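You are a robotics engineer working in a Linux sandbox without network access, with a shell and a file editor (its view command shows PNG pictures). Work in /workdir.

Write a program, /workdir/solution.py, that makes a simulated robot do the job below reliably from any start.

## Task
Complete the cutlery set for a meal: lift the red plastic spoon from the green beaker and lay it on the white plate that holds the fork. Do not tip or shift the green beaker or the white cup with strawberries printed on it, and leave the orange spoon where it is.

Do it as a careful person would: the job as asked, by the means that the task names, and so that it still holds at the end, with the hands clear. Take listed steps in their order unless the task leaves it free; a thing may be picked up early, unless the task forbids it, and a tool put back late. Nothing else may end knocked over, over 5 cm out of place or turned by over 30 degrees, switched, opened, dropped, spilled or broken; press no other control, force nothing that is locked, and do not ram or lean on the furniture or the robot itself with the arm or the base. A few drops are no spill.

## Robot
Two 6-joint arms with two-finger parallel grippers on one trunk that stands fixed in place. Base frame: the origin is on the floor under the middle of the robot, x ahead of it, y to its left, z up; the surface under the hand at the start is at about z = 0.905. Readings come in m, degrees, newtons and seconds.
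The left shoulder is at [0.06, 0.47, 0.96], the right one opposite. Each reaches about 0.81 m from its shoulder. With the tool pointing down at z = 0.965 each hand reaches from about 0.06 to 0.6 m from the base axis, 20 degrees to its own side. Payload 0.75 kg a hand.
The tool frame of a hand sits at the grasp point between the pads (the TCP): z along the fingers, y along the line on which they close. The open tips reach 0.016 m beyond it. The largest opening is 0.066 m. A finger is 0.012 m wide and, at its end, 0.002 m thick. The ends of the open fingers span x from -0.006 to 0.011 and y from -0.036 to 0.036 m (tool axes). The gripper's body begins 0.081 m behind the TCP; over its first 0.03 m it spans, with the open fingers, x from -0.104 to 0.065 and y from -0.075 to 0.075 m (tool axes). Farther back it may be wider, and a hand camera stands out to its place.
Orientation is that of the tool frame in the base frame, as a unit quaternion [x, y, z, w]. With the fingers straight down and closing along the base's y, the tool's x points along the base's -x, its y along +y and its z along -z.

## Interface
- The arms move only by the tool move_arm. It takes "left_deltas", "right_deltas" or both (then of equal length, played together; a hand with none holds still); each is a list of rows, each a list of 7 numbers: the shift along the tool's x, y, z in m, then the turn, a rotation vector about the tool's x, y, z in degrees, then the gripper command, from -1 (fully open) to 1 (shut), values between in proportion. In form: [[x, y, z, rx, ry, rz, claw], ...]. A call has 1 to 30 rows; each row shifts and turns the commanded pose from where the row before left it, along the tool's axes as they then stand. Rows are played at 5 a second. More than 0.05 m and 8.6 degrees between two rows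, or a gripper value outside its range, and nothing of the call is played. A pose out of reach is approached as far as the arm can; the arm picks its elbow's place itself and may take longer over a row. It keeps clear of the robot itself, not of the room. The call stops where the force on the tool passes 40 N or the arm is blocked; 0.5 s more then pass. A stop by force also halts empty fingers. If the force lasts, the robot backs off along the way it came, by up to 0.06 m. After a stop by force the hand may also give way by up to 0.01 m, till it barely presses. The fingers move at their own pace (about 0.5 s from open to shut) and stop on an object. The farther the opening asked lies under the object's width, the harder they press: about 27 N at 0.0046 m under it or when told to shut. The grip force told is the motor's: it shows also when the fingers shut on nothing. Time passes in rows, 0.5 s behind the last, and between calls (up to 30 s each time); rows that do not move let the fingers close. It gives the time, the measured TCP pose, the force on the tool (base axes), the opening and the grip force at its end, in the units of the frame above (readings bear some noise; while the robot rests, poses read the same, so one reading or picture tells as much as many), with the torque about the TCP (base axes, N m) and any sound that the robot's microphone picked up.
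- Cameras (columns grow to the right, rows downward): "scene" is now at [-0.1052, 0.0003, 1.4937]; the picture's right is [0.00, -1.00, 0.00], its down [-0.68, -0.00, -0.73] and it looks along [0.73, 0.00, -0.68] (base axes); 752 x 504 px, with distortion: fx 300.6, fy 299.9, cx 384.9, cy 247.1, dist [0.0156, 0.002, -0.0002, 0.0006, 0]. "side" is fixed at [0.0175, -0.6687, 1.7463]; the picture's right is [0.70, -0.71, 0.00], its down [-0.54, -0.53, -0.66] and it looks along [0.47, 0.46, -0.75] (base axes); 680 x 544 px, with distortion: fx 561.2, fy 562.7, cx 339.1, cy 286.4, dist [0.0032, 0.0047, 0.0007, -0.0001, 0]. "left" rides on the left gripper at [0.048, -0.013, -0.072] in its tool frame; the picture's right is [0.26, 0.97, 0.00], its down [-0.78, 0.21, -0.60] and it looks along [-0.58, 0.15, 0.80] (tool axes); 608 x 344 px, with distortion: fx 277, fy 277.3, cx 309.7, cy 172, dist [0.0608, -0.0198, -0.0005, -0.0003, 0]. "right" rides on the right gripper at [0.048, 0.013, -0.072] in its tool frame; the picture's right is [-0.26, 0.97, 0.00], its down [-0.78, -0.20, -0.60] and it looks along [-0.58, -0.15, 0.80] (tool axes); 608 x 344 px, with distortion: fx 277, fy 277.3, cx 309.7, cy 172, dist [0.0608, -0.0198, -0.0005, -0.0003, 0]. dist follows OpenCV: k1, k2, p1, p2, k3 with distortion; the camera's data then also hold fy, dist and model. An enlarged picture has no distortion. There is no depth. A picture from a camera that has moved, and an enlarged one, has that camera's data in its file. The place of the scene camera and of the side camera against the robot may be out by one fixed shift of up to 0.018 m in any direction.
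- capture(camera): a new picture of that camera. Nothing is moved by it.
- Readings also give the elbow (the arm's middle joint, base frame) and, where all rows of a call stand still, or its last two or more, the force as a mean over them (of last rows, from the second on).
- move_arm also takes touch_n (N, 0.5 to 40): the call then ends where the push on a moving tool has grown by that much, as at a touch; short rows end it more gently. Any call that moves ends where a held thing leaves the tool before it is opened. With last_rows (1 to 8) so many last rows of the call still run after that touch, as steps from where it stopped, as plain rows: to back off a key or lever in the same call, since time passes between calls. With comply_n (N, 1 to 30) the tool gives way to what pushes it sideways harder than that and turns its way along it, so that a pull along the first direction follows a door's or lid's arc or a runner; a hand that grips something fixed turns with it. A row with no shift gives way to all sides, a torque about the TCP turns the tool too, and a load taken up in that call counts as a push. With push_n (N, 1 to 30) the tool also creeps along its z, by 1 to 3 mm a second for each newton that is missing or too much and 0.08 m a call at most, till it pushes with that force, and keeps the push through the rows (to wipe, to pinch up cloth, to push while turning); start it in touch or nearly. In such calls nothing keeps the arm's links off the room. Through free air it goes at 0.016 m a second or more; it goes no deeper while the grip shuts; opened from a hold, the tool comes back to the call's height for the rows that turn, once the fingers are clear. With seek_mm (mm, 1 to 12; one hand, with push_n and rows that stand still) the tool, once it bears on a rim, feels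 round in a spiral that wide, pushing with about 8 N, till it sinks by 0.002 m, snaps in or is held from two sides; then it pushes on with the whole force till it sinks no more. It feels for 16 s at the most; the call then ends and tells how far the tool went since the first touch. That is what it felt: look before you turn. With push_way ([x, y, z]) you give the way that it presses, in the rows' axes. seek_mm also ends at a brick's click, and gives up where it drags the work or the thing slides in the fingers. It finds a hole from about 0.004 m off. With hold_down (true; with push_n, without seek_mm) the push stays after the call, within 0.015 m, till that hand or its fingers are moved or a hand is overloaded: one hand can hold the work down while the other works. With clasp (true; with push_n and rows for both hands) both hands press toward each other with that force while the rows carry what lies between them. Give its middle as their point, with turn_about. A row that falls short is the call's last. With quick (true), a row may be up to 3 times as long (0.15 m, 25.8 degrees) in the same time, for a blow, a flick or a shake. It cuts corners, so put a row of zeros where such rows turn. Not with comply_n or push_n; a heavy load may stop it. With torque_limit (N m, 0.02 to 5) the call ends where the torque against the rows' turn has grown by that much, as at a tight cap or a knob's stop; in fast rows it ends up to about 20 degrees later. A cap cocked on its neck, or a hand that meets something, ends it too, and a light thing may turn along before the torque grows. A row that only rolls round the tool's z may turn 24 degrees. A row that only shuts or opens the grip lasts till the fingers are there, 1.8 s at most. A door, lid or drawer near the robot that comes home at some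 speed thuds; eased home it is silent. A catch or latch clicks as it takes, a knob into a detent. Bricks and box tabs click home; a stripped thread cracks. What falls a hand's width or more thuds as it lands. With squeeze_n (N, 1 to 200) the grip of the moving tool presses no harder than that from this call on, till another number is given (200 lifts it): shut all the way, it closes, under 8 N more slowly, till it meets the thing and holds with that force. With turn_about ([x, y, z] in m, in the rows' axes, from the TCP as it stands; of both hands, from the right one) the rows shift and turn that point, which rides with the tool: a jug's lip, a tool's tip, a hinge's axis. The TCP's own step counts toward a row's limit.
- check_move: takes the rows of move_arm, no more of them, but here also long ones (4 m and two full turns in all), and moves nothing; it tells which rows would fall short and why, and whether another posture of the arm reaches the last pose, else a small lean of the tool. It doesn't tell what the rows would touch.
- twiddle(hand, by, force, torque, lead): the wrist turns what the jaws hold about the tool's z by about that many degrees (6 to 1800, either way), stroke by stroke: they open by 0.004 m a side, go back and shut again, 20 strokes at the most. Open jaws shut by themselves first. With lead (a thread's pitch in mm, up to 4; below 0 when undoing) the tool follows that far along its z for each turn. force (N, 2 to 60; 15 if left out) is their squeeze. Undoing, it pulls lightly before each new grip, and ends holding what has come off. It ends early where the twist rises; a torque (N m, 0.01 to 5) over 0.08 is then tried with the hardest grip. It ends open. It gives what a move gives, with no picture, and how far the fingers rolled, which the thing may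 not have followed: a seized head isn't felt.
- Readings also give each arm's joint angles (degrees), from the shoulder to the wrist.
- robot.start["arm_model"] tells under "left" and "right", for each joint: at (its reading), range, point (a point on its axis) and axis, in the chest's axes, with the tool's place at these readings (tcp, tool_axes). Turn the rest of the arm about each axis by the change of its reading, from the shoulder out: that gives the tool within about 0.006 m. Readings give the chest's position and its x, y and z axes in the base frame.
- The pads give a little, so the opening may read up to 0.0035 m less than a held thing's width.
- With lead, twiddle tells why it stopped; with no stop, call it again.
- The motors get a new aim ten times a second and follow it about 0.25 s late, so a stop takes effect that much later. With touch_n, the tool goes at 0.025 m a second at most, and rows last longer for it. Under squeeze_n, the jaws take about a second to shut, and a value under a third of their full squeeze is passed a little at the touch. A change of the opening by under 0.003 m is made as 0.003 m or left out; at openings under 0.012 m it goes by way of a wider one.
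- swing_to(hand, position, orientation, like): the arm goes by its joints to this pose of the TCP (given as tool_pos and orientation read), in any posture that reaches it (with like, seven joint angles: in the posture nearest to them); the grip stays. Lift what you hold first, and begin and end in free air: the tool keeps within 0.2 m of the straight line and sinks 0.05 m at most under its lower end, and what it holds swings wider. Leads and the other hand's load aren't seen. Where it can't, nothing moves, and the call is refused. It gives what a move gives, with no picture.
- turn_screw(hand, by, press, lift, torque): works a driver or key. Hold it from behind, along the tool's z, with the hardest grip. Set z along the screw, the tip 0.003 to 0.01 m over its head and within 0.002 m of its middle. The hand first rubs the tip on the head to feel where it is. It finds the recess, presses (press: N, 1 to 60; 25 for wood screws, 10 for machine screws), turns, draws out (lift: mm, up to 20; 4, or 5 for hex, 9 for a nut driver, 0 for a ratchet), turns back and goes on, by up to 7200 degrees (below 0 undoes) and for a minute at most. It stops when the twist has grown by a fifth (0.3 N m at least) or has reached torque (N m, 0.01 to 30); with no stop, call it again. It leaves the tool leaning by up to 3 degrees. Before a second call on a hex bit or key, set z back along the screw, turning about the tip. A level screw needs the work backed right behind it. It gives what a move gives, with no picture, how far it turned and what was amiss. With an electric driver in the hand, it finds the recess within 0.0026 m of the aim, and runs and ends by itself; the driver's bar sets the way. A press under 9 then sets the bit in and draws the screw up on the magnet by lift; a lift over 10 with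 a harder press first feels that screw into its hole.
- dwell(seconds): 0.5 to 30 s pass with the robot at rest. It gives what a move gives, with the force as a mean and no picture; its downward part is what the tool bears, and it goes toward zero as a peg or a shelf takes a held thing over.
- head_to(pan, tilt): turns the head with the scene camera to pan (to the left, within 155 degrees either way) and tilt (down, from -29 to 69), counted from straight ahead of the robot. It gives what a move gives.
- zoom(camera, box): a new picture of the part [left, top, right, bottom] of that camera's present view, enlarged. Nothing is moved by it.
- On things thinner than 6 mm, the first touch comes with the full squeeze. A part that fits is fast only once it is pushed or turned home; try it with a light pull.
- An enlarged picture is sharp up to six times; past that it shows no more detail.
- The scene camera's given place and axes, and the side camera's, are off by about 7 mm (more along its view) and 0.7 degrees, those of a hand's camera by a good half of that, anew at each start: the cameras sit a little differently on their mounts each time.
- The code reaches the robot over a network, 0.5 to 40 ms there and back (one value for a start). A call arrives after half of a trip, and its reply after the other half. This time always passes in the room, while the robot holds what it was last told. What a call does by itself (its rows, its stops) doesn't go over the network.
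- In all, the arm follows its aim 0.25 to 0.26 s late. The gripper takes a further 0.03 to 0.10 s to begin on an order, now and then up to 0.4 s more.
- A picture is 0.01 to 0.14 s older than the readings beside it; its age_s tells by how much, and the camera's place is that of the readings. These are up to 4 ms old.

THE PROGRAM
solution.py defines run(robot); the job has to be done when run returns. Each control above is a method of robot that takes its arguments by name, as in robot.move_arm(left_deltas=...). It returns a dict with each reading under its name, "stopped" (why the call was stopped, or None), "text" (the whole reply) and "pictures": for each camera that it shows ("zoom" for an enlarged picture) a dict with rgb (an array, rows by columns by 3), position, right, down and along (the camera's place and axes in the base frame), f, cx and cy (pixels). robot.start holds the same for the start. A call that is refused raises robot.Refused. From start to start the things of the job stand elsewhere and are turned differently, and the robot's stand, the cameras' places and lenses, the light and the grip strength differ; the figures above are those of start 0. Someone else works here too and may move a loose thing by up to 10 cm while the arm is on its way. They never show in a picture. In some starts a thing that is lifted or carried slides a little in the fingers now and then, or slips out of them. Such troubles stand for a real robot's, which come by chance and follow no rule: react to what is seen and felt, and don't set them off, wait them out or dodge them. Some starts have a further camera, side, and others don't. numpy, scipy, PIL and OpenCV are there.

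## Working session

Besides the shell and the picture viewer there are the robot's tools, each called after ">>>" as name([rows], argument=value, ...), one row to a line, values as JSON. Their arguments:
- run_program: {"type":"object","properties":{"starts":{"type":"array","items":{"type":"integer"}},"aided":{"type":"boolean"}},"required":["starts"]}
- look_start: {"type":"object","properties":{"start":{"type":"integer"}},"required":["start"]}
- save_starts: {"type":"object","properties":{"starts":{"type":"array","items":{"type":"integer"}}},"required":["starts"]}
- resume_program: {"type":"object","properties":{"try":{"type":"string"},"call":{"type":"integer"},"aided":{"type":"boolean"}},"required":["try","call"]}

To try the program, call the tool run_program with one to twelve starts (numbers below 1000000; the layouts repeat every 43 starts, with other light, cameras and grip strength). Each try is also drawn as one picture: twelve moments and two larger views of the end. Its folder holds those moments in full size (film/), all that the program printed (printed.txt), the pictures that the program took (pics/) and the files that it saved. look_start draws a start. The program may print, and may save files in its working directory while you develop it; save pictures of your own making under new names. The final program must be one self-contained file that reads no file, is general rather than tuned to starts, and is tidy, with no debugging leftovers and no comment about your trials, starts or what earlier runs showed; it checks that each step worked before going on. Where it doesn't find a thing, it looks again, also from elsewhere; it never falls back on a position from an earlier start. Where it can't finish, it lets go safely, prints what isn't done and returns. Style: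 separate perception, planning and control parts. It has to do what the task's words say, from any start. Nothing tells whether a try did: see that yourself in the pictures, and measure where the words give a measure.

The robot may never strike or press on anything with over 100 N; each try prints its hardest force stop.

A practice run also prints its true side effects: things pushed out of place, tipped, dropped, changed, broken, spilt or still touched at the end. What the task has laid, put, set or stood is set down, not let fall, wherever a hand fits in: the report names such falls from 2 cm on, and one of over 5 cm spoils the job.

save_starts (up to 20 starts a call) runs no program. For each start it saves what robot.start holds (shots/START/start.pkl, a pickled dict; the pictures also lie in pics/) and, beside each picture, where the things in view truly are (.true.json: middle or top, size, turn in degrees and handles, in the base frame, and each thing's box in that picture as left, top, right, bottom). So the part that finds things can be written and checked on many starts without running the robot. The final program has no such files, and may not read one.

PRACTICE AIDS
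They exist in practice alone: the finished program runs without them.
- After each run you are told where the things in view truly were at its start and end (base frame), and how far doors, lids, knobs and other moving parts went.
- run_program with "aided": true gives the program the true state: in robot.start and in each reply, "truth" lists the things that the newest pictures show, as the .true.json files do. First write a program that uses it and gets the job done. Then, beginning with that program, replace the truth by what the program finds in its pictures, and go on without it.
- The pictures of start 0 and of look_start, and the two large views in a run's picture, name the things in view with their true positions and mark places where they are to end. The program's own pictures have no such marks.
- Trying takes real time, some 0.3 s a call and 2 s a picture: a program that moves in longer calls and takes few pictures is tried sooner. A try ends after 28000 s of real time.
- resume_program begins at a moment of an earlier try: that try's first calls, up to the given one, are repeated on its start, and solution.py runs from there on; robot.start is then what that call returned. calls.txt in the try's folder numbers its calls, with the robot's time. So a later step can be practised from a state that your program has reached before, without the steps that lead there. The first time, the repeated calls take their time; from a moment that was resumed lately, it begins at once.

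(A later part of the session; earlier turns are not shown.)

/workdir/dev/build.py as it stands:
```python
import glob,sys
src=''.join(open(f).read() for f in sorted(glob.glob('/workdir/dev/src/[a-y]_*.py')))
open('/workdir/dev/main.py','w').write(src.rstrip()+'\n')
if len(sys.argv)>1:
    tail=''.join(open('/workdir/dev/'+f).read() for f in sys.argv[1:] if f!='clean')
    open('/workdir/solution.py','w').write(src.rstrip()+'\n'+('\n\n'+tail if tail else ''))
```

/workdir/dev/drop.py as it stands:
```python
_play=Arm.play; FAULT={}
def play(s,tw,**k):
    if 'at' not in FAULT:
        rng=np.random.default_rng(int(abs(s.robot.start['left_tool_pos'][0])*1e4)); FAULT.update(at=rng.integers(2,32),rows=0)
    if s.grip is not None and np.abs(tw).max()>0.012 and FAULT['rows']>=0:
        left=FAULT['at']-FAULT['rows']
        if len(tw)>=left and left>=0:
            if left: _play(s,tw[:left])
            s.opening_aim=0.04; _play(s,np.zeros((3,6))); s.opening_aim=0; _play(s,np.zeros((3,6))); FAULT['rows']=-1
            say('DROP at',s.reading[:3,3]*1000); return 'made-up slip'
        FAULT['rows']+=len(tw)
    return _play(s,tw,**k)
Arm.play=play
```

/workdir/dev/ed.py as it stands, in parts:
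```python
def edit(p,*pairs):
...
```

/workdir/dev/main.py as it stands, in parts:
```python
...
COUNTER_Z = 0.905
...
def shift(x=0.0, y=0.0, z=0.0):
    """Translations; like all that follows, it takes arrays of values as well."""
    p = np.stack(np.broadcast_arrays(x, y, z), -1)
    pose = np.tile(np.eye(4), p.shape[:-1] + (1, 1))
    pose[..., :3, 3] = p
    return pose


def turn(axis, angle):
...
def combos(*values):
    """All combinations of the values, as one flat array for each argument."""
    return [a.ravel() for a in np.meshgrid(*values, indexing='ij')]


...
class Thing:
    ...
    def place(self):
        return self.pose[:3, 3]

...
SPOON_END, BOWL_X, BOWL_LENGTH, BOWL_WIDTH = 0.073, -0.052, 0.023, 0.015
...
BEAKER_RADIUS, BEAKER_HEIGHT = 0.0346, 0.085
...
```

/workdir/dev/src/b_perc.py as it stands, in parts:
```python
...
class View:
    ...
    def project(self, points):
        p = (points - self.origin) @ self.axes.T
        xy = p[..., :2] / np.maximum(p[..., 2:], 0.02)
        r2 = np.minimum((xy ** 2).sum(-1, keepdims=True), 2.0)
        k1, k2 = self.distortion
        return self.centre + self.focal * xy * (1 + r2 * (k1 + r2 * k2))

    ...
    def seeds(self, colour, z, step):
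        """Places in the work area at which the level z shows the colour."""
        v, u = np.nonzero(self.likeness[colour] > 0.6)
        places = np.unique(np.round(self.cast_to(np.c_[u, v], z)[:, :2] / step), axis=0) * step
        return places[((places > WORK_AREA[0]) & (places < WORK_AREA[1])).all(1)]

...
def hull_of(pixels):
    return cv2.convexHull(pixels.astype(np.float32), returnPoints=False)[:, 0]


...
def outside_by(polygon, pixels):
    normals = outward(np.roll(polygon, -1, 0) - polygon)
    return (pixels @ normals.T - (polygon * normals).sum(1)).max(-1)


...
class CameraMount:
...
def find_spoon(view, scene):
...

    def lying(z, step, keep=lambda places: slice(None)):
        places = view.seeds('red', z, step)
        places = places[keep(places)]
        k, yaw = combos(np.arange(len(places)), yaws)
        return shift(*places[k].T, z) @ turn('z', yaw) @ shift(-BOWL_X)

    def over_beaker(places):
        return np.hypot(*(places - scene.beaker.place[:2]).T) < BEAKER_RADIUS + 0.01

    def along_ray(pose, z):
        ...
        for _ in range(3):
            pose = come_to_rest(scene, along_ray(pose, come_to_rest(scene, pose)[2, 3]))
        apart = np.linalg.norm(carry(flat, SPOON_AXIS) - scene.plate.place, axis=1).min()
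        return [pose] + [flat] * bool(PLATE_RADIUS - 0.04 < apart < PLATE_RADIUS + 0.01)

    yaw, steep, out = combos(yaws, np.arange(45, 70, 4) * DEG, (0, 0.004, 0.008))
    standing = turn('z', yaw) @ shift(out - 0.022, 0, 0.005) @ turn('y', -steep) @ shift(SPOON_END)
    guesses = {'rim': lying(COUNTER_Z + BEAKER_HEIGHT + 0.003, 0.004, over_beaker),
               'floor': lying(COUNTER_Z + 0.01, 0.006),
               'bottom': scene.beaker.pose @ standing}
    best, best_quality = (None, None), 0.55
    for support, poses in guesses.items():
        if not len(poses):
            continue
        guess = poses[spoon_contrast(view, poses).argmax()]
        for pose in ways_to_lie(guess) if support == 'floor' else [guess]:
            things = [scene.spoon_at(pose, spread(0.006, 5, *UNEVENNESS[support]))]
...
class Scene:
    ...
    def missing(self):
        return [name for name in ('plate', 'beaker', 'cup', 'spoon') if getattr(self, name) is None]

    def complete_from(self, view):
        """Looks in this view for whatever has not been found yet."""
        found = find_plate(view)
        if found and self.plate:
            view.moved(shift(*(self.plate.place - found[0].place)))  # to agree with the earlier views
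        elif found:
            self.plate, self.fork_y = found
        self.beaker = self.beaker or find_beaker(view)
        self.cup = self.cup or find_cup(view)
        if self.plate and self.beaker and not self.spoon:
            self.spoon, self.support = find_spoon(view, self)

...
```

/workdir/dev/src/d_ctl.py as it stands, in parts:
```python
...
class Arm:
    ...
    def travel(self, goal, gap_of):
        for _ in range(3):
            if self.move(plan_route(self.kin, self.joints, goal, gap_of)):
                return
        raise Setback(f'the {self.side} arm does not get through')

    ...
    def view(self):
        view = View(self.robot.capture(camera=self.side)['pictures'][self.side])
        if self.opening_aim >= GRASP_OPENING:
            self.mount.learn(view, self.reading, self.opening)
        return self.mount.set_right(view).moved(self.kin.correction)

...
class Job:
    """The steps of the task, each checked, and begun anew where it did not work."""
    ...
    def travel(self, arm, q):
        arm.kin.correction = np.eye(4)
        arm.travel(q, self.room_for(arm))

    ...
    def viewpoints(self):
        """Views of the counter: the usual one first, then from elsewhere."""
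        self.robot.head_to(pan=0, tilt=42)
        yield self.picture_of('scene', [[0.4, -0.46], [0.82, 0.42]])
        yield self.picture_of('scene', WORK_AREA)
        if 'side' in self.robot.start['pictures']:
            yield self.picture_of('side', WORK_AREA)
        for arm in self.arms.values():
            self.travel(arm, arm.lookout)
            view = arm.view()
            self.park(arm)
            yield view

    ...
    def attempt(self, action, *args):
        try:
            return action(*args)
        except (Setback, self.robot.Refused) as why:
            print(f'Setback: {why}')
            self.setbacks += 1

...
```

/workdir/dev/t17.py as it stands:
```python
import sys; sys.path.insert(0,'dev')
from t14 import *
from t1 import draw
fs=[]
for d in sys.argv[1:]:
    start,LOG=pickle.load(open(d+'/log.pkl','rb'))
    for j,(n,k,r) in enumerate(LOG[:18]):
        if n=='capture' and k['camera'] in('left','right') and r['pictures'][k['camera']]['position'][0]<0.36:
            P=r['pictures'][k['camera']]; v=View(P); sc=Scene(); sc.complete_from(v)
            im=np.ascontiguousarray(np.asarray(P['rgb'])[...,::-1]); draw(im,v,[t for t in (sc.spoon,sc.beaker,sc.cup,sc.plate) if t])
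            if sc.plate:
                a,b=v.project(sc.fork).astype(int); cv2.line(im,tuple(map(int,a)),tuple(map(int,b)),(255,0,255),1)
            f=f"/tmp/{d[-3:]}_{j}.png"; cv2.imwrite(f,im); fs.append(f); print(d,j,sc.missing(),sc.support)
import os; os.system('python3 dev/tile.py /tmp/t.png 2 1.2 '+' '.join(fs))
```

```bash
cd /workdir && python3 - <<'E'
import sys; sys.path.insert(0,'dev'); from ed import edit
edit('b_perc.py',
("""    def lying(z, step, keep=lambda places: slice(None)):
        places = view.seeds('red', z, step)
        places = places[keep(places)]
        k, yaw = combos(np.arange(len(places)), yaws)
        return shift(*places[k].T, z) @ turn('z', yaw) @ shift(-BOWL_X)

    def over_beaker(places):
        return np.hypot(*(places - scene.beaker.place[:2]).T) < BEAKER_RADIUS + 0.01
""","""    def lying(z, step, keep):
        places = view.seeds('red', z, step)
        bowls = np.c_[places, np.full(len(places), z)]
        k, yaw = combos(np.flatnonzero(keep(bowls)), yaws)
        return shift(*bowls[k].T) @ turn('z', yaw) @ shift(-BOWL_X)

    def over_beaker(bowls):
        return np.hypot(*(bowls - scene.beaker.place)[:, :2].T) < BEAKER_RADIUS + 0.01

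    def off_cup(bowls):
        cup = view.project(scene.cup.points)
        return outside_by(cup[hull_of(cup)], view.project(bowls)) > 0
"""),
("""lying(COUNTER_Z + 0.01, 0.006),""","""lying(COUNTER_Z + 0.01, 0.006, off_cup),"""),
("""        if self.plate and self.beaker and not self.spoon:
""","""        if self.missing() == ['spoon']:
"""))
edit('d_ctl.py',
("""        for arm in self.arms.values():
            self.travel(arm, arm.lookout)
""","""        for arm in reversed(self.arms.values()):
            self.travel(arm, arm.lookout)
"""))
E
python3 dev/build.py dbg.py;  export OMP_NUM_THREADS=1; python3 dev/t17.py runs/020_start*; time python3 dev/t14.py new full | grep -v "^shot.*scene"
```

```text
runs/020_start271 10 ['plate', 'spoon'] None
runs/020_start271 14 [] rim
runs/020_start282 10 [] floor
runs/020_start283 10 [] rim
444 no plate ['009_start20:149scene', '009_start21:46scene', '011_start160:51scene', '011_start20:43scene', '014_start61:49scene', 'shot5:scene', 'shot12:scene', 'shot18:scene', 'shot19:scene', 'shot20:scene', 'shot21:scene', 'shot25:scene', 'shot27:scene', 'shot29:scene', 'shot32:scene', 'shot34:scene', 'shot38:scene', 'shot48:scene', 'shot52:scene', 'shot54:scene', 'shot55:scene', 'shot1001:scene', 'shot1002:scene', 'shot1003:side', 'shot1004:scene', 'shot1007:scene', 'shot1011:scene', 'shot1014:scene']
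013_start62:4scene [('plate', array([42.2, -2.7]))]
013_start62:72scene [('plate', array([42.3, -2.8]))]
018_start262:47scene [('fork', -7, 19)]
018_start271:8side [('plate', array([-19.1,  32.3])), ('fork', 19, -1)]
018_start273:51scene [('fork', -5, 15)]
shot29:side [('plate', array([-3.9, 38.1]))]
shot31:side [('fork', 19, -1)]
shot33:side [('plate', array([-3.9, 44.9])), ('fork', 23, -1)]
shot36:side [('fork', 3, -21)]
shot38:side [('fork', -9, -17)]
shot43:side [('fork', 19, -1)]
shot48:side [('fork', 19, -1)]
shot1014:side [('fork', 19, -1)]
shot1017:side [('fork', 16, 7), ['cup', 'spoon']]
scene beaker 117 median [0.7 0.1] mad [2.8 0.8]
scene cup 118 median [-0.8  0.8] mad [4.5 2.4]
scene spoon 111 median [0.6 0.2] mad [2.9 1.2]
side beaker 80 median [0.3 0. ] mad [1.1 0.9]
side cup 79 median [0.6 0.6] mad [2.3 2.3]
side spoon 79 median [0.2 0. ] mad [1.3 1. ]
real	1m30.601s
user	2m42.675s
sys	0m10.162s
```

>>> run_program(starts=[270,283,284,285,286,289,290,291,293,294,295,297])

```text
start 270: the program ran to its end; ended at 104 s after 70 calls; force stops 0; side effects: none; picture: runs/021_start270/film.png
truly, at the start (base frame, m): baby spoon middle [0.584, -0.03, 0.993], turned -55.0 degrees; dinner plate middle [0.61, 0.2, 0.914], turned 90.0 degrees; green beaker middle [0.614, -0.009, 0.948], turned -55.0 degrees; strawberry print pot middle [0.627, -0.149, 0.955], turned -124.0 degrees; fork middle [0.574, 0.248, 0.919], turned 89.0 degrees; baby spoon middle [0.604, -0.133, 0.977], turned -125.0 degrees
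truly, at the end (base frame, m): baby spoon middle [0.612, 0.18, 0.913], turned 89.0 degrees; dinner plate middle [0.61, 0.2, 0.914], turned 90.0 degrees; green beaker middle [0.614, -0.009, 0.948], turned -55.0 degrees; strawberry print pot middle [0.627, -0.149, 0.955], turned -124.0 degrees; used green bowl middle [0.34, -0.81, 0.936], turned 130.0 degrees; fork middle [0.574, 0.248, 0.919], turned 89.0 degrees; dishwasher power button middle [0.212, -0.69, 0.771], slid to -0.0 (shut 0.0, open 0.002); dishwasher program dial middle [0.152, -0.681, 0.777], turned to 0.0 degrees (shut 0.0, open 240.0)
truly, parts that move: dishwasher power button slides from 0 (shut) to 2 (open) mm: -0 at the start, -0 to -0 on the way, -0 at the end; dishwasher program dial turns from 0 (shut) to 240 (open) degrees: 0 at the start, 0 to 0 on the way, 0 at the end; inner bench cabinet drawer slides from 0 (shut) to 380 (open) mm: 0 at the start, 0 to 0 on the way, 0 at the end; thermometer power button slides from 0 (shut) to 3 (open) mm: -0 at the start, -0 to -0 on the way, -0 at the end; top end bench drawer slides from 0 (shut) to 380 (open) mm: 0 at the start, 0 to 0 on the way, 0 at the end; dial turns from 0 (shut) to 355 (open) degrees: 0 at the start, 0 to 0 on the way, 0 at the end
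The red spoon lies on the plate.

start 283: the program ran to its end; ended at 100 s after 67 calls; force stops 0; side effects: none; picture: runs/021_start283/film.png
truly, at the start (base frame, m): baby spoon middle [0.524, -0.135, 0.993], turned -9.0 degrees; dinner plate middle [0.61, 0.15, 0.914], turned 90.0 degrees; green beaker middle [0.53, -0.098, 0.948], turned -9.0 degrees; strawberry print pot middle [0.654, -0.161, 0.955], turned 96.0 degrees; used green bowl middle [0.34, -0.86, 0.936], turned 130.0 degrees; fork middle [0.574, 0.198, 0.919], turned 89.0 degrees; used side plate middle [0.09, -0.9, 0.914], turned 130.0 degrees
truly, at the end (base frame, m): baby spoon middle [0.608, 0.131, 0.913], turned 87.0 degrees; dinner plate middle [0.61, 0.15, 0.914], turned 90.0 degrees; green beaker middle [0.53, -0.098, 0.948], turned -9.0 degrees; strawberry print pot middle [0.654, -0.161, 0.955], turned 96.0 degrees; used green bowl middle [0.34, -0.86, 0.936], turned 130.0 degrees
truly, parts that move: inner bench cabinet drawer slides from 0 (shut) to 380 (open) mm: 0 at the start, 0 to 0 on the way, 0 at the end; thermometer power button slides from 0 (shut) to 3 (open) mm: -0 at the start, -0 to -0 on the way, -0 at the end; top end bench drawer slides from 0 (shut) to 380 (open) mm: 0 at the start, 0 to 0 on the way, 0 at the end; dial turns from 0 (shut) to 355 (open) degrees: 0 at the start, 0 to 0 on the way, 0 at the end
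The red spoon lies on the plate.

start 284: the program ran to its end; ended at 104 s after 71 calls; force stops 0; side effects: none; picture: runs/021_start284/film.png
truly, at the start (base frame, m): baby spoon middle [0.536, -0.01, 0.993], turned -55.0 degrees; dinner plate middle [0.66, 0.2, 0.914], turned 90.0 degrees; green beaker middle [0.566, 0.011, 0.948], turned -55.0 degrees; strawberry print pot middle [0.732, -0.144, 0.955], turned -178.0 degrees; used green bowl middle [0.39, -0.81, 0.936], turned 130.0 degrees; used side plate middle [0.14, -0.85, 0.914], turned 130.0 degrees; dishwasher power button middle [0.262, -0.69, 0.771], slid to -0.0 (shut 0.0, open 0.002); dishwasher program dial middle [0.202, -0.681, 0.777], turned to 0.0 degrees (shut 0.0, open 240.0); fork middle [0.624, 0.248, 0.919], turned 89.0 degrees; blender middle [0.32, -1.04, 0.98], turned -180.0 degrees
truly, at the end (base frame, m): baby spoon middle [0.657, 0.195, 0.913], turned 91.0 degrees; dinner plate middle [0.66, 0.2, 0.914], turned 90.0 degrees; green beaker middle [0.566, 0.011, 0.948], turned -55.0 degrees; strawberry print pot middle [0.732, -0.144, 0.955], turned -178.0 degrees; used green bowl middle [0.39, -0.81, 0.936], turned 130.0 degrees; dishwasher program dial middle [0.202, -0.681, 0.777], turned to 0.0 degrees (shut 0.0, open 240.0); dishwasher power button middle [0.262, -0.69, 0.771], slid to -0.0 (shut 0.0, open 0.002)
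truly, parts that move: dishwasher power button slides from 0 (shut) to 2 (open) mm: -0 at the start, -0 to -0 on the way, -0 at the end; dishwasher program dial turns from 0 (shut) to 240 (open) degrees: 0 at the start, 0 to 0 on the way, 0 at the end; thermometer power button slides from 0 (shut) to 3 (open) mm: -0 at the start, -0 to -0 on the way, -0 at the end; dial turns from 0 (shut) to 355 (open) degrees: 0 at the start, 0 to 0 on the way, 0 at the end; top end bench drawer slides from 0 (shut) to 380 (open) mm: 0 at the start, 0 to 0 on the way, 0 at the end
The red spoon lies on the plate.

start 285: the program ran to its end; ended at 55 s after 45 calls; force stops 0; side effects: none; picture: runs/021_start285/film.png
truly, at the start (base frame, m): baby spoon middle [0.568, 0.004, 0.993], turned -173.0 degrees; dinner plate middle [0.61, 0.15, 0.914], turned 90.0 degrees; green beaker middle [0.572, -0.033, 0.948], turned -173.0 degrees; strawberry print pot middle [0.6, -0.323, 0.955], turned -64.0 degrees; fork middle [0.574, 0.198, 0.919], turned 89.0 degrees; baby spoon middle [0.575, -0.335, 0.977], turned -64.0 degrees
truly, at the end (base frame, m): baby spoon middle [0.617, 0.143, 0.914], turned -86.0 degrees; dinner plate middle [0.61, 0.15, 0.914], turned 90.0 degrees; green beaker middle [0.572, -0.033, 0.948], turned -173.0 degrees; strawberry print pot middle [0.6, -0.323, 0.955], turned -64.0 degrees; baby spoon middle [0.575, -0.335, 0.977], turned -64.0 degrees; used green bowl middle [0.34, -0.86, 0.936], turned 130.0 degrees
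truly, parts that move: thermometer power button slides from 0 (shut) to 3 (open) mm: -0 at the start, -0 to -0 on the way, -0 at the end; top end bench drawer slides from 0 (shut) to 380 (open) mm: 0 at the start, 0 to 0 on the way, 0 at the end; dial turns from 0 (shut) to 355 (open) degrees: 0 at the start, 0 to 0 on the way, 0 at the end
The red spoon lies on the plate.

start 286: the program ran to its end; ended at 57 s after 47 calls; force stops 0; side effects: none; picture: runs/021_start286/film.png
truly, at the start (base frame, m): baby spoon middle [0.433, -0.027, 0.993], turned -105.0 degrees; dinner plate middle [0.56, 0.2, 0.914], turned 90.0 degrees; green beaker middle [0.469, -0.036, 0.948], turned -105.0 degrees; strawberry print pot middle [0.482, -0.198, 0.955], turned 42.0 degrees; used green bowl middle [0.29, -0.81, 0.936], turned 130.0 degrees; fork middle [0.524, 0.248, 0.919], turned 89.0 degrees; batter jug middle [0.756, -0.6, 0.965], turned -100.0 degrees; measuring jug middle [0.742, -0.82, 0.975], turned 150.0 degrees; baby spoon middle [0.501, -0.219, 0.977], turned 42.0 degrees
truly, at the end (base frame, m): baby spoon middle [0.56, 0.181, 0.913], turned -94.0 degrees; dinner plate middle [0.56, 0.2, 0.914], turned 90.0 degrees; green beaker middle [0.469, -0.036, 0.948], turned -105.0 degrees; strawberry print pot middle [0.482, -0.198, 0.955], turned 42.0 degrees; baby spoon middle [0.501, -0.219, 0.977], turned 42.0 degrees; used green bowl middle [0.29, -0.81, 0.936], turned 130.0 degrees; fork middle [0.524, 0.248, 0.919], turned 89.0 degrees; dishwasher power button middle [0.162, -0.69, 0.771], slid to -0.0 (shut 0.0, open 0.002)
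truly, parts that move: dishwasher power button slides from 0 (shut) to 2 (open) mm: -0 at the start, -0 to -0 on the way, -0 at the end; thermometer power button slides from 0 (shut) to 3 (open) mm: -0 at the start, -0 to -0 on the way, -0 at the end; top end bench drawer slides from 0 (shut) to 380 (open) mm: 0 at the start, 0 to 0 on the way, 0 at the end; dial turns from 0 (shut) to 355 (open) degrees: 0 at the start, 0 to 0 on the way, 0 at the end
The red spoon lies on the plate.

start 289: the program ran to its end; ended at 102 s after 77 calls; force stops 0; side effects: none; picture: runs/021_start289/film.png
truly, at the start (base frame, m): baby spoon middle [0.645, -0.051, 0.993], turned 107.0 degrees; dinner plate middle [0.56, 0.15, 0.914], turned 90.0 degrees; green beaker middle [0.61, -0.062, 0.948], turned 107.0 degrees; strawberry print pot middle [0.474, -0.332, 0.955], turned -179.0 degrees; fork middle [0.524, 0.198, 0.919], turned 89.0 degrees; baby spoon middle [0.474, -0.304, 0.977], turned -179.0 degrees
truly, at the end (base frame, m): baby spoon middle [0.552, 0.129, 0.914], turned -98.0 degrees; dinner plate middle [0.56, 0.15, 0.914], turned 90.0 degrees; green beaker middle [0.61, -0.062, 0.948], turned 107.0 degrees; strawberry print pot middle [0.474, -0.332, 0.955], turned -179.0 degrees; baby spoon middle [0.474, -0.304, 0.977], turned -179.0 degrees; fork middle [0.524, 0.198, 0.919], turned 89.0 degrees; used green bowl middle [0.29, -0.86, 0.936], turned 130.0 degrees
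truly, parts that move: inner bench cabinet drawer slides from 0 (shut) to 380 (open) mm: 0 at the start, 0 to 0 on the way, 0 at the end; thermometer power button slides from 0 (shut) to 3 (open) mm: -0 at the start, -0 to -0 on the way, -0 at the end; top end bench drawer slides from 0 (shut) to 380 (open) mm: 0 at the start, 0 to 0 on the way, 0 at the end; dial turns from 0 (shut) to 355 (open) degrees: 0 at the start, 0 to 0 on the way, 0 at the end
The red spoon lies on the plate.

start 290: the program ran to its end; ended at 111 s after 73 calls; force stops 0; side effects: none; picture: runs/021_start290/film.png
truly, at the start (base frame, m): baby spoon middle [0.495, -0.172, 0.993], turned -97.0 degrees; dinner plate middle [0.56, 0.2, 0.914], turned 90.0 degrees; green beaker middle [0.532, -0.177, 0.948], turned -97.0 degrees; strawberry print pot middle [0.521, -0.309, 0.955], turned 53.0 degrees; used green bowl middle [0.29, -0.81, 0.936], turned 130.0 degrees; fork middle [0.524, 0.248, 0.919], turned 89.0 degrees; dishwasher power button middle [0.162, -0.69, 0.771], slid to -0.0 (shut 0.0, open 0.002); dishwasher program dial middle [0.102, -0.681, 0.777], turned to 0.0 degrees (shut 0.0, open 240.0)
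truly, at the end (base frame, m): baby spoon middle [0.564, 0.185, 0.913], turned 90.0 degrees; dinner plate middle [0.56, 0.2, 0.914], turned 90.0 degrees; green beaker middle [0.532, -0.177, 0.948], turned -97.0 degrees; strawberry print pot middle [0.521, -0.309, 0.955], turned 53.0 degrees; baby spoon middle [0.543, -0.326, 0.977], turned 53.0 degrees; fork middle [0.524, 0.248, 0.919], turned 89.0 degrees; used green bowl middle [0.29, -0.81, 0.936], turned 130.0 degrees; dishwasher power button middle [0.162, -0.69, 0.771], slid to -0.0 (shut 0.0, open 0.002)
truly, parts that move: dishwasher power button slides from 0 (shut) to 2 (open) mm: -0 at the start, -0 to -0 on the way, -0 at the end; dishwasher program dial turns from 0 (shut) to 240 (open) degrees: 0 at the start, 0 to 0 on the way, 0 at the end; inner bench cabinet drawer slides from 0 (shut) to 380 (open) mm: 0 at the start, 0 to 0 on the way, 0 at the end; thermometer power button slides from 0 (shut) to 3 (open) mm: -0 at the start, -0 to -0 on the way, -0 at the end; top end bench drawer slides from 0 (shut) to 380 (open) mm: 0 at the start, 0 to 0 on the way, 0 at the end; dial turns from 0 (shut) to 355 (open) degrees: 0 at the start, 0 to 0 on the way, 0 at the end
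The red spoon lies on the plate.

start 291: the program ran to its end; ended at 101 s after 68 calls; force stops 0; side effects: none; picture: runs/021_start291/film.png
truly, at the start (base frame, m): baby spoon middle [0.552, -0.1, 0.993], turned 2.0 degrees; dinner plate middle [0.61, 0.2, 0.914], turned 90.0 degrees; green beaker middle [0.551, -0.063, 0.948], turned 2.0 degrees; strawberry print pot middle [0.664, -0.216, 0.955], turned -110.0 degrees; used green bowl middle [0.34, -0.81, 0.936], turned 130.0 degrees; blender speed dial middle [0.27, -0.947, 0.99], turned to 0.0 degrees (shut 0.0, open 120.0); dishwasher power button middle [0.212, -0.69, 0.771], slid to -0.0 (shut 0.0, open 0.002); used side plate middle [0.09, -0.85, 0.914], turned 130.0 degrees; fork middle [0.574, 0.248, 0.919], turned 89.0 degrees; blender jug middle [0.245, -1.04, 1.158], turned -180.0 degrees; dishwasher program dial middle [0.152, -0.681, 0.777], turned to 0.0 degrees (shut 0.0, open 240.0); blender middle [0.27, -1.04, 0.98], turned -180.0 degrees
truly, at the end (base frame, m): baby spoon middle [0.614, 0.175, 0.914], turned 87.0 degrees; dinner plate middle [0.61, 0.2, 0.914], turned 90.0 degrees; green beaker middle [0.551, -0.063, 0.948], turned 2.0 degrees; strawberry print pot middle [0.664, -0.216, 0.955], turned -110.0 degrees; used green bowl middle [0.34, -0.81, 0.936], turned 130.0 degrees; fork middle [0.574, 0.248, 0.919], turned 89.0 degrees; dishwasher power button middle [0.212, -0.69, 0.771], slid to -0.0 (shut 0.0, open 0.002); dishwasher program dial middle [0.152, -0.681, 0.777], turned to 0.0 degrees (shut 0.0, open 240.0)
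truly, parts that move: blender speed dial turns from 0 (shut) to 120 (open) degrees: 0 at the start, 0 to 0 on the way, 0 at the end; dishwasher power button slides from 0 (shut) to 2 (open) mm: -0 at the start, -0 to -0 on the way, -0 at the end; dishwasher program dial turns from 0 (shut) to 240 (open) degrees: 0 at the start, 0 to 0 on the way, 0 at the end; inner bench cabinet drawer slides from 0 (shut) to 380 (open) mm: 0 at the start, 0 to 0 on the way, 0 at the end; thermometer power button slides from 0 (shut) to 3 (open) mm: -0 at the start, -0 to -0 on the way, -0 at the end; top end bench drawer slides from 0 (shut) to 380 (open) mm: 0 at the start, 0 to 0 on the way, 0 at the end; dial turns from 0 (shut) to 355 (open) degrees: 0 at the start, 0 to 0 on the way, 0 at the end
The red spoon lies on the plate.

start 293: the program ran to its end; ended at 54 s after 46 calls; force stops 0; side effects: none; picture: runs/021_start293/film.png
truly, at the start (base frame, m): baby spoon middle [0.439, -0.062, 0.993], turned -157.0 degrees; dinner plate middle [0.56, 0.15, 0.914], turned 90.0 degrees; green beaker middle [0.453, -0.096, 0.948], turned -157.0 degrees; strawberry print pot middle [0.624, -0.343, 0.955], turned -119.0 degrees; used green bowl middle [0.29, -0.86, 0.936], turned 130.0 degrees; blender speed dial middle [0.22, -0.997, 0.99], turned to 0.0 degrees (shut 0.0, open 120.0); fork middle [0.524, 0.198, 0.919], turned 89.0 degrees; dishwasher power button middle [0.162, -0.74, 0.771], slid to -0.0 (shut 0.0, open 0.002); dishwasher program dial middle [0.102, -0.731, 0.777], turned to 0.0 degrees (shut 0.0, open 240.0); used side plate middle [0.04, -0.9, 0.914], turned 130.0 degrees; blender jug middle [0.195, -1.09, 1.158], turned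 -180.0 degrees; blender middle [0.22, -1.09, 0.98], turned -180.0 degrees; batter jug middle [0.757, -0.65, 0.965], turned -100.0 degrees
truly, at the end (base frame, m): baby spoon middle [0.565, 0.142, 0.913], turned -89.0 degrees; dinner plate middle [0.56, 0.15, 0.914], turned 90.0 degrees; green beaker middle [0.453, -0.096, 0.948], turned -157.0 degrees; strawberry print pot middle [0.624, -0.343, 0.955], turned -119.0 degrees; baby spoon middle [0.599, -0.329, 0.977], turned -119.0 degrees; fork middle [0.524, 0.198, 0.919], turned 89.0 degrees; used green bowl middle [0.29, -0.86, 0.936], turned 130.0 degrees
truly, parts that move: blender speed dial turns from 0 (shut) to 120 (open) degrees: 0 at the start, 0 to 0 on the way, 0 at the end; dishwasher power button slides from 0 (shut) to 2 (open) mm: -0 at the start, -0 to -0 on the way, -0 at the end; dishwasher program dial turns from 0 (shut) to 240 (open) degrees: 0 at the start, 0 to 0 on the way, 0 at the end; top end bench drawer slides from 0 (shut) to 380 (open) mm: 0 at the start, 0 to 0 on the way, 0 at the end; thermometer power button slides from 0 (shut) to 3 (open) mm: -0 at the start, -0 to -0 on the way, -0 at the end; dial turns from 0 (shut) to 355 (open) degrees: 0 at the start, 0 to 0 on the way, 0 at the end
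The red spoon lies on the plate.

start 294: the program ran to its end; ended at 97 s after 66 calls; force stops 0; side effects: none; picture: runs/021_start294/film.png
truly, at the start (base frame, m): baby spoon middle [0.658, -0.186, 0.993], turned -65.0 degrees; dinner plate middle [0.61, 0.15, 0.914], turned 90.0 degrees; green beaker middle [0.692, -0.171, 0.948], turned -65.0 degrees; strawberry print pot middle [0.569, -0.354, 0.955], turned -3.0 degrees; used green bowl middle [0.34, -0.86, 0.936], turned 130.0 degrees; dishwasher power button middle [0.212, -0.74, 0.771], slid to -0.0 (shut 0.0, open 0.002); fork middle [0.574, 0.198, 0.919], turned 89.0 degrees; blender middle [0.27, -1.09, 0.98], turned -180.0 degrees
truly, at the end (base frame, m): baby spoon middle [0.614, 0.139, 0.913], turned 91.0 degrees; dinner plate middle [0.61, 0.15, 0.914], turned 90.0 degrees; green beaker middle [0.692, -0.171, 0.948], turned -65.0 degrees; strawberry print pot middle [0.569, -0.354, 0.955], turned -3.0 degrees; baby spoon middle [0.567, -0.382, 0.977], turned -3.0 degrees; used green bowl middle [0.34, -0.86, 0.936], turned 130.0 degrees
truly, parts that move: dishwasher power button slides from 0 (shut) to 2 (open) mm: -0 at the start, -0 to -0 on the way, -0 at the end; inner bench cabinet drawer slides from 0 (shut) to 380 (open) mm: 0 at the start, 0 to 0 on the way, 0 at the end; thermometer power button slides from 0 (shut) to 3 (open) mm: -0 at the start, -0 to -0 on the way, -0 at the end; dial turns from 0 (shut) to 355 (open) degrees: 0 at the start, 0 to 0 on the way, 0 at the end; top end bench drawer slides from 0 (shut) to 380 (open) mm: 0 at the start, 0 to 0 on the way, 0 at the end
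The red spoon lies on the plate.

start 295: the program ran to its end; ended at 58 s after 50 calls; force stops 0; side effects: none; picture: runs/021_start295/film.png
truly, at the start (base frame, m): baby spoon middle [0.516, -0.035, 0.993], turned -167.0 degrees; dinner plate middle [0.56, 0.2, 0.914], turned 90.0 degrees; green beaker middle [0.525, -0.071, 0.948], turned -167.0 degrees; strawberry print pot middle [0.593, -0.191, 0.955], turned 168.0 degrees; used green bowl middle [0.29, -0.81, 0.936], turned 130.0 degrees; fork middle [0.524, 0.248, 0.919], turned 89.0 degrees; blender speed dial middle [0.22, -0.947, 0.99], turned to 0.0 degrees (shut 0.0, open 120.0); dishwasher power button middle [0.162, -0.69, 0.771], slid to -0.0 (shut 0.0, open 0.002); blender jug middle [0.195, -1.04, 1.158], turned -180.0 degrees; used side plate middle [0.04, -0.85, 0.914], turned 130.0 degrees; blender middle [0.22, -1.04, 0.98], turned -180.0 degrees; dishwasher program dial middle [0.102, -0.681, 0.777], turned to 0.0 degrees (shut 0.0, open 240.0); batter jug middle [0.756, -0.6, 0.965], turned -100.0 degrees; measuring jug middle [0.742, -0.82, 0.975], turned 150.0 degrees
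truly, at the end (base frame, m): baby spoon middle [0.554, 0.187, 0.913], turned -91.0 degrees; dinner plate middle [0.56, 0.2, 0.914], turned 90.0 degrees; green beaker middle [0.525, -0.071, 0.948], turned -167.0 degrees; strawberry print pot middle [0.593, -0.191, 0.955], turned 168.0 degrees; used green bowl middle [0.29, -0.81, 0.936], turned 130.0 degrees; fork middle [0.524, 0.248, 0.919], turned 89.0 degrees; dishwasher power button middle [0.162, -0.69, 0.771], slid to -0.0 (shut 0.0, open 0.002); dishwasher program dial middle [0.102, -0.681, 0.777], turned to 0.0 degrees (shut 0.0, open 240.0)
truly, parts that move: blender speed dial turns from 0 (shut) to 120 (open) degrees: 0 at the start, 0 to 0 on the way, 0 at the end; dishwasher power button slides from 0 (shut) to 2 (open) mm: -0 at the start, -0 to -0 on the way, -0 at the end; dishwasher program dial turns from 0 (shut) to 240 (open) degrees: 0 at the start, 0 to 0 on the way, 0 at the end; thermometer power button slides from 0 (shut) to 3 (open) mm: -0 at the start, -0 to -0 on the way, -0 at the end; top end bench drawer slides from 0 (shut) to 380 (open) mm: 0 at the start, 0 to 0 on the way, 0 at the end; dial turns from 0 (shut) to 355 (open) degrees: 0 at the start, 0 to 0 on the way, 0 at the end
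The red spoon lies on the plate.

start 297: the program ran to its end; ended at 58 s after 49 calls; force stops 0; side effects: none; picture: runs/021_start297/film.png
truly, at the start (base frame, m): baby spoon middle [0.432, -0.009, 0.993], turned -105.0 degrees; dinner plate middle [0.56, 0.2, 0.914], turned 90.0 degrees; green beaker middle [0.468, -0.019, 0.948], turned -105.0 degrees; strawberry print pot middle [0.608, -0.297, 0.955], turned -23.0 degrees; used green bowl middle [0.29, -0.81, 0.936], turned 130.0 degrees; fork middle [0.524, 0.248, 0.919], turned 89.0 degrees; batter jug middle [0.756, -0.6, 0.965], turned -100.0 degrees; measuring jug middle [0.742, -0.82, 0.975], turned 150.0 degrees; baby spoon middle [0.597, -0.323, 0.977], turned -23.0 degrees
truly, at the end (base frame, m): baby spoon middle [0.571, 0.194, 0.914], turned -83.0 degrees; dinner plate middle [0.56, 0.2, 0.914], turned 90.0 degrees; green beaker middle [0.468, -0.019, 0.948], turned -105.0 degrees; strawberry print pot middle [0.608, -0.297, 0.955], turned -23.0 degrees; fork middle [0.524, 0.248, 0.919], turned 89.0 degrees; used green bowl middle [0.29, -0.81, 0.936], turned 130.0 degrees; baby spoon middle [0.597, -0.323, 0.977], turned -23.0 degrees; dishwasher power button middle [0.162, -0.69, 0.771], slid to -0.0 (shut 0.0, open 0.002)
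truly, parts that move: dishwasher power button slides from 0 (shut) to 2 (open) mm: -0 at the start, -0 to -0 on the way, -0 at the end; thermometer power button slides from 0 (shut) to 3 (open) mm: -0 at the start, -0 to -0 on the way, -0 at the end; top end bench drawer slides from 0 (shut) to 380 (open) mm: 0 at the start, 0 to 0 on the way, 0 at the end; dial turns from 0 (shut) to 355 (open) degrees: 0 at the start, 0 to 0 on the way, 0 at the end
The red spoon lies on the plate.
```

```bash
cd /workdir && grep -l "STOP\|SETBACK\|REFUSED\|SOUND" runs/021*/notes.txt; python3 - <<'E'
import sys; sys.path.insert(0,'dev'); from ed import edit
edit('d_ctl.py',
("""        except (Setback, self.robot.Refused) as why:
""","""        except (Setback, ValueError, self.robot.Refused) as why:
"""))
E
cat >> dev/dbg.py <<'E'
_att=Job.attempt
def att(s,action,*a):
    def g():
        try: return action(*a)
        except ValueError: traceback.print_exc(file=NOTE); raise
    return _att(s,g)
Job.attempt=att
E
python3 dev/build.py dbg.py drop.py
```

```text
(no output)
```

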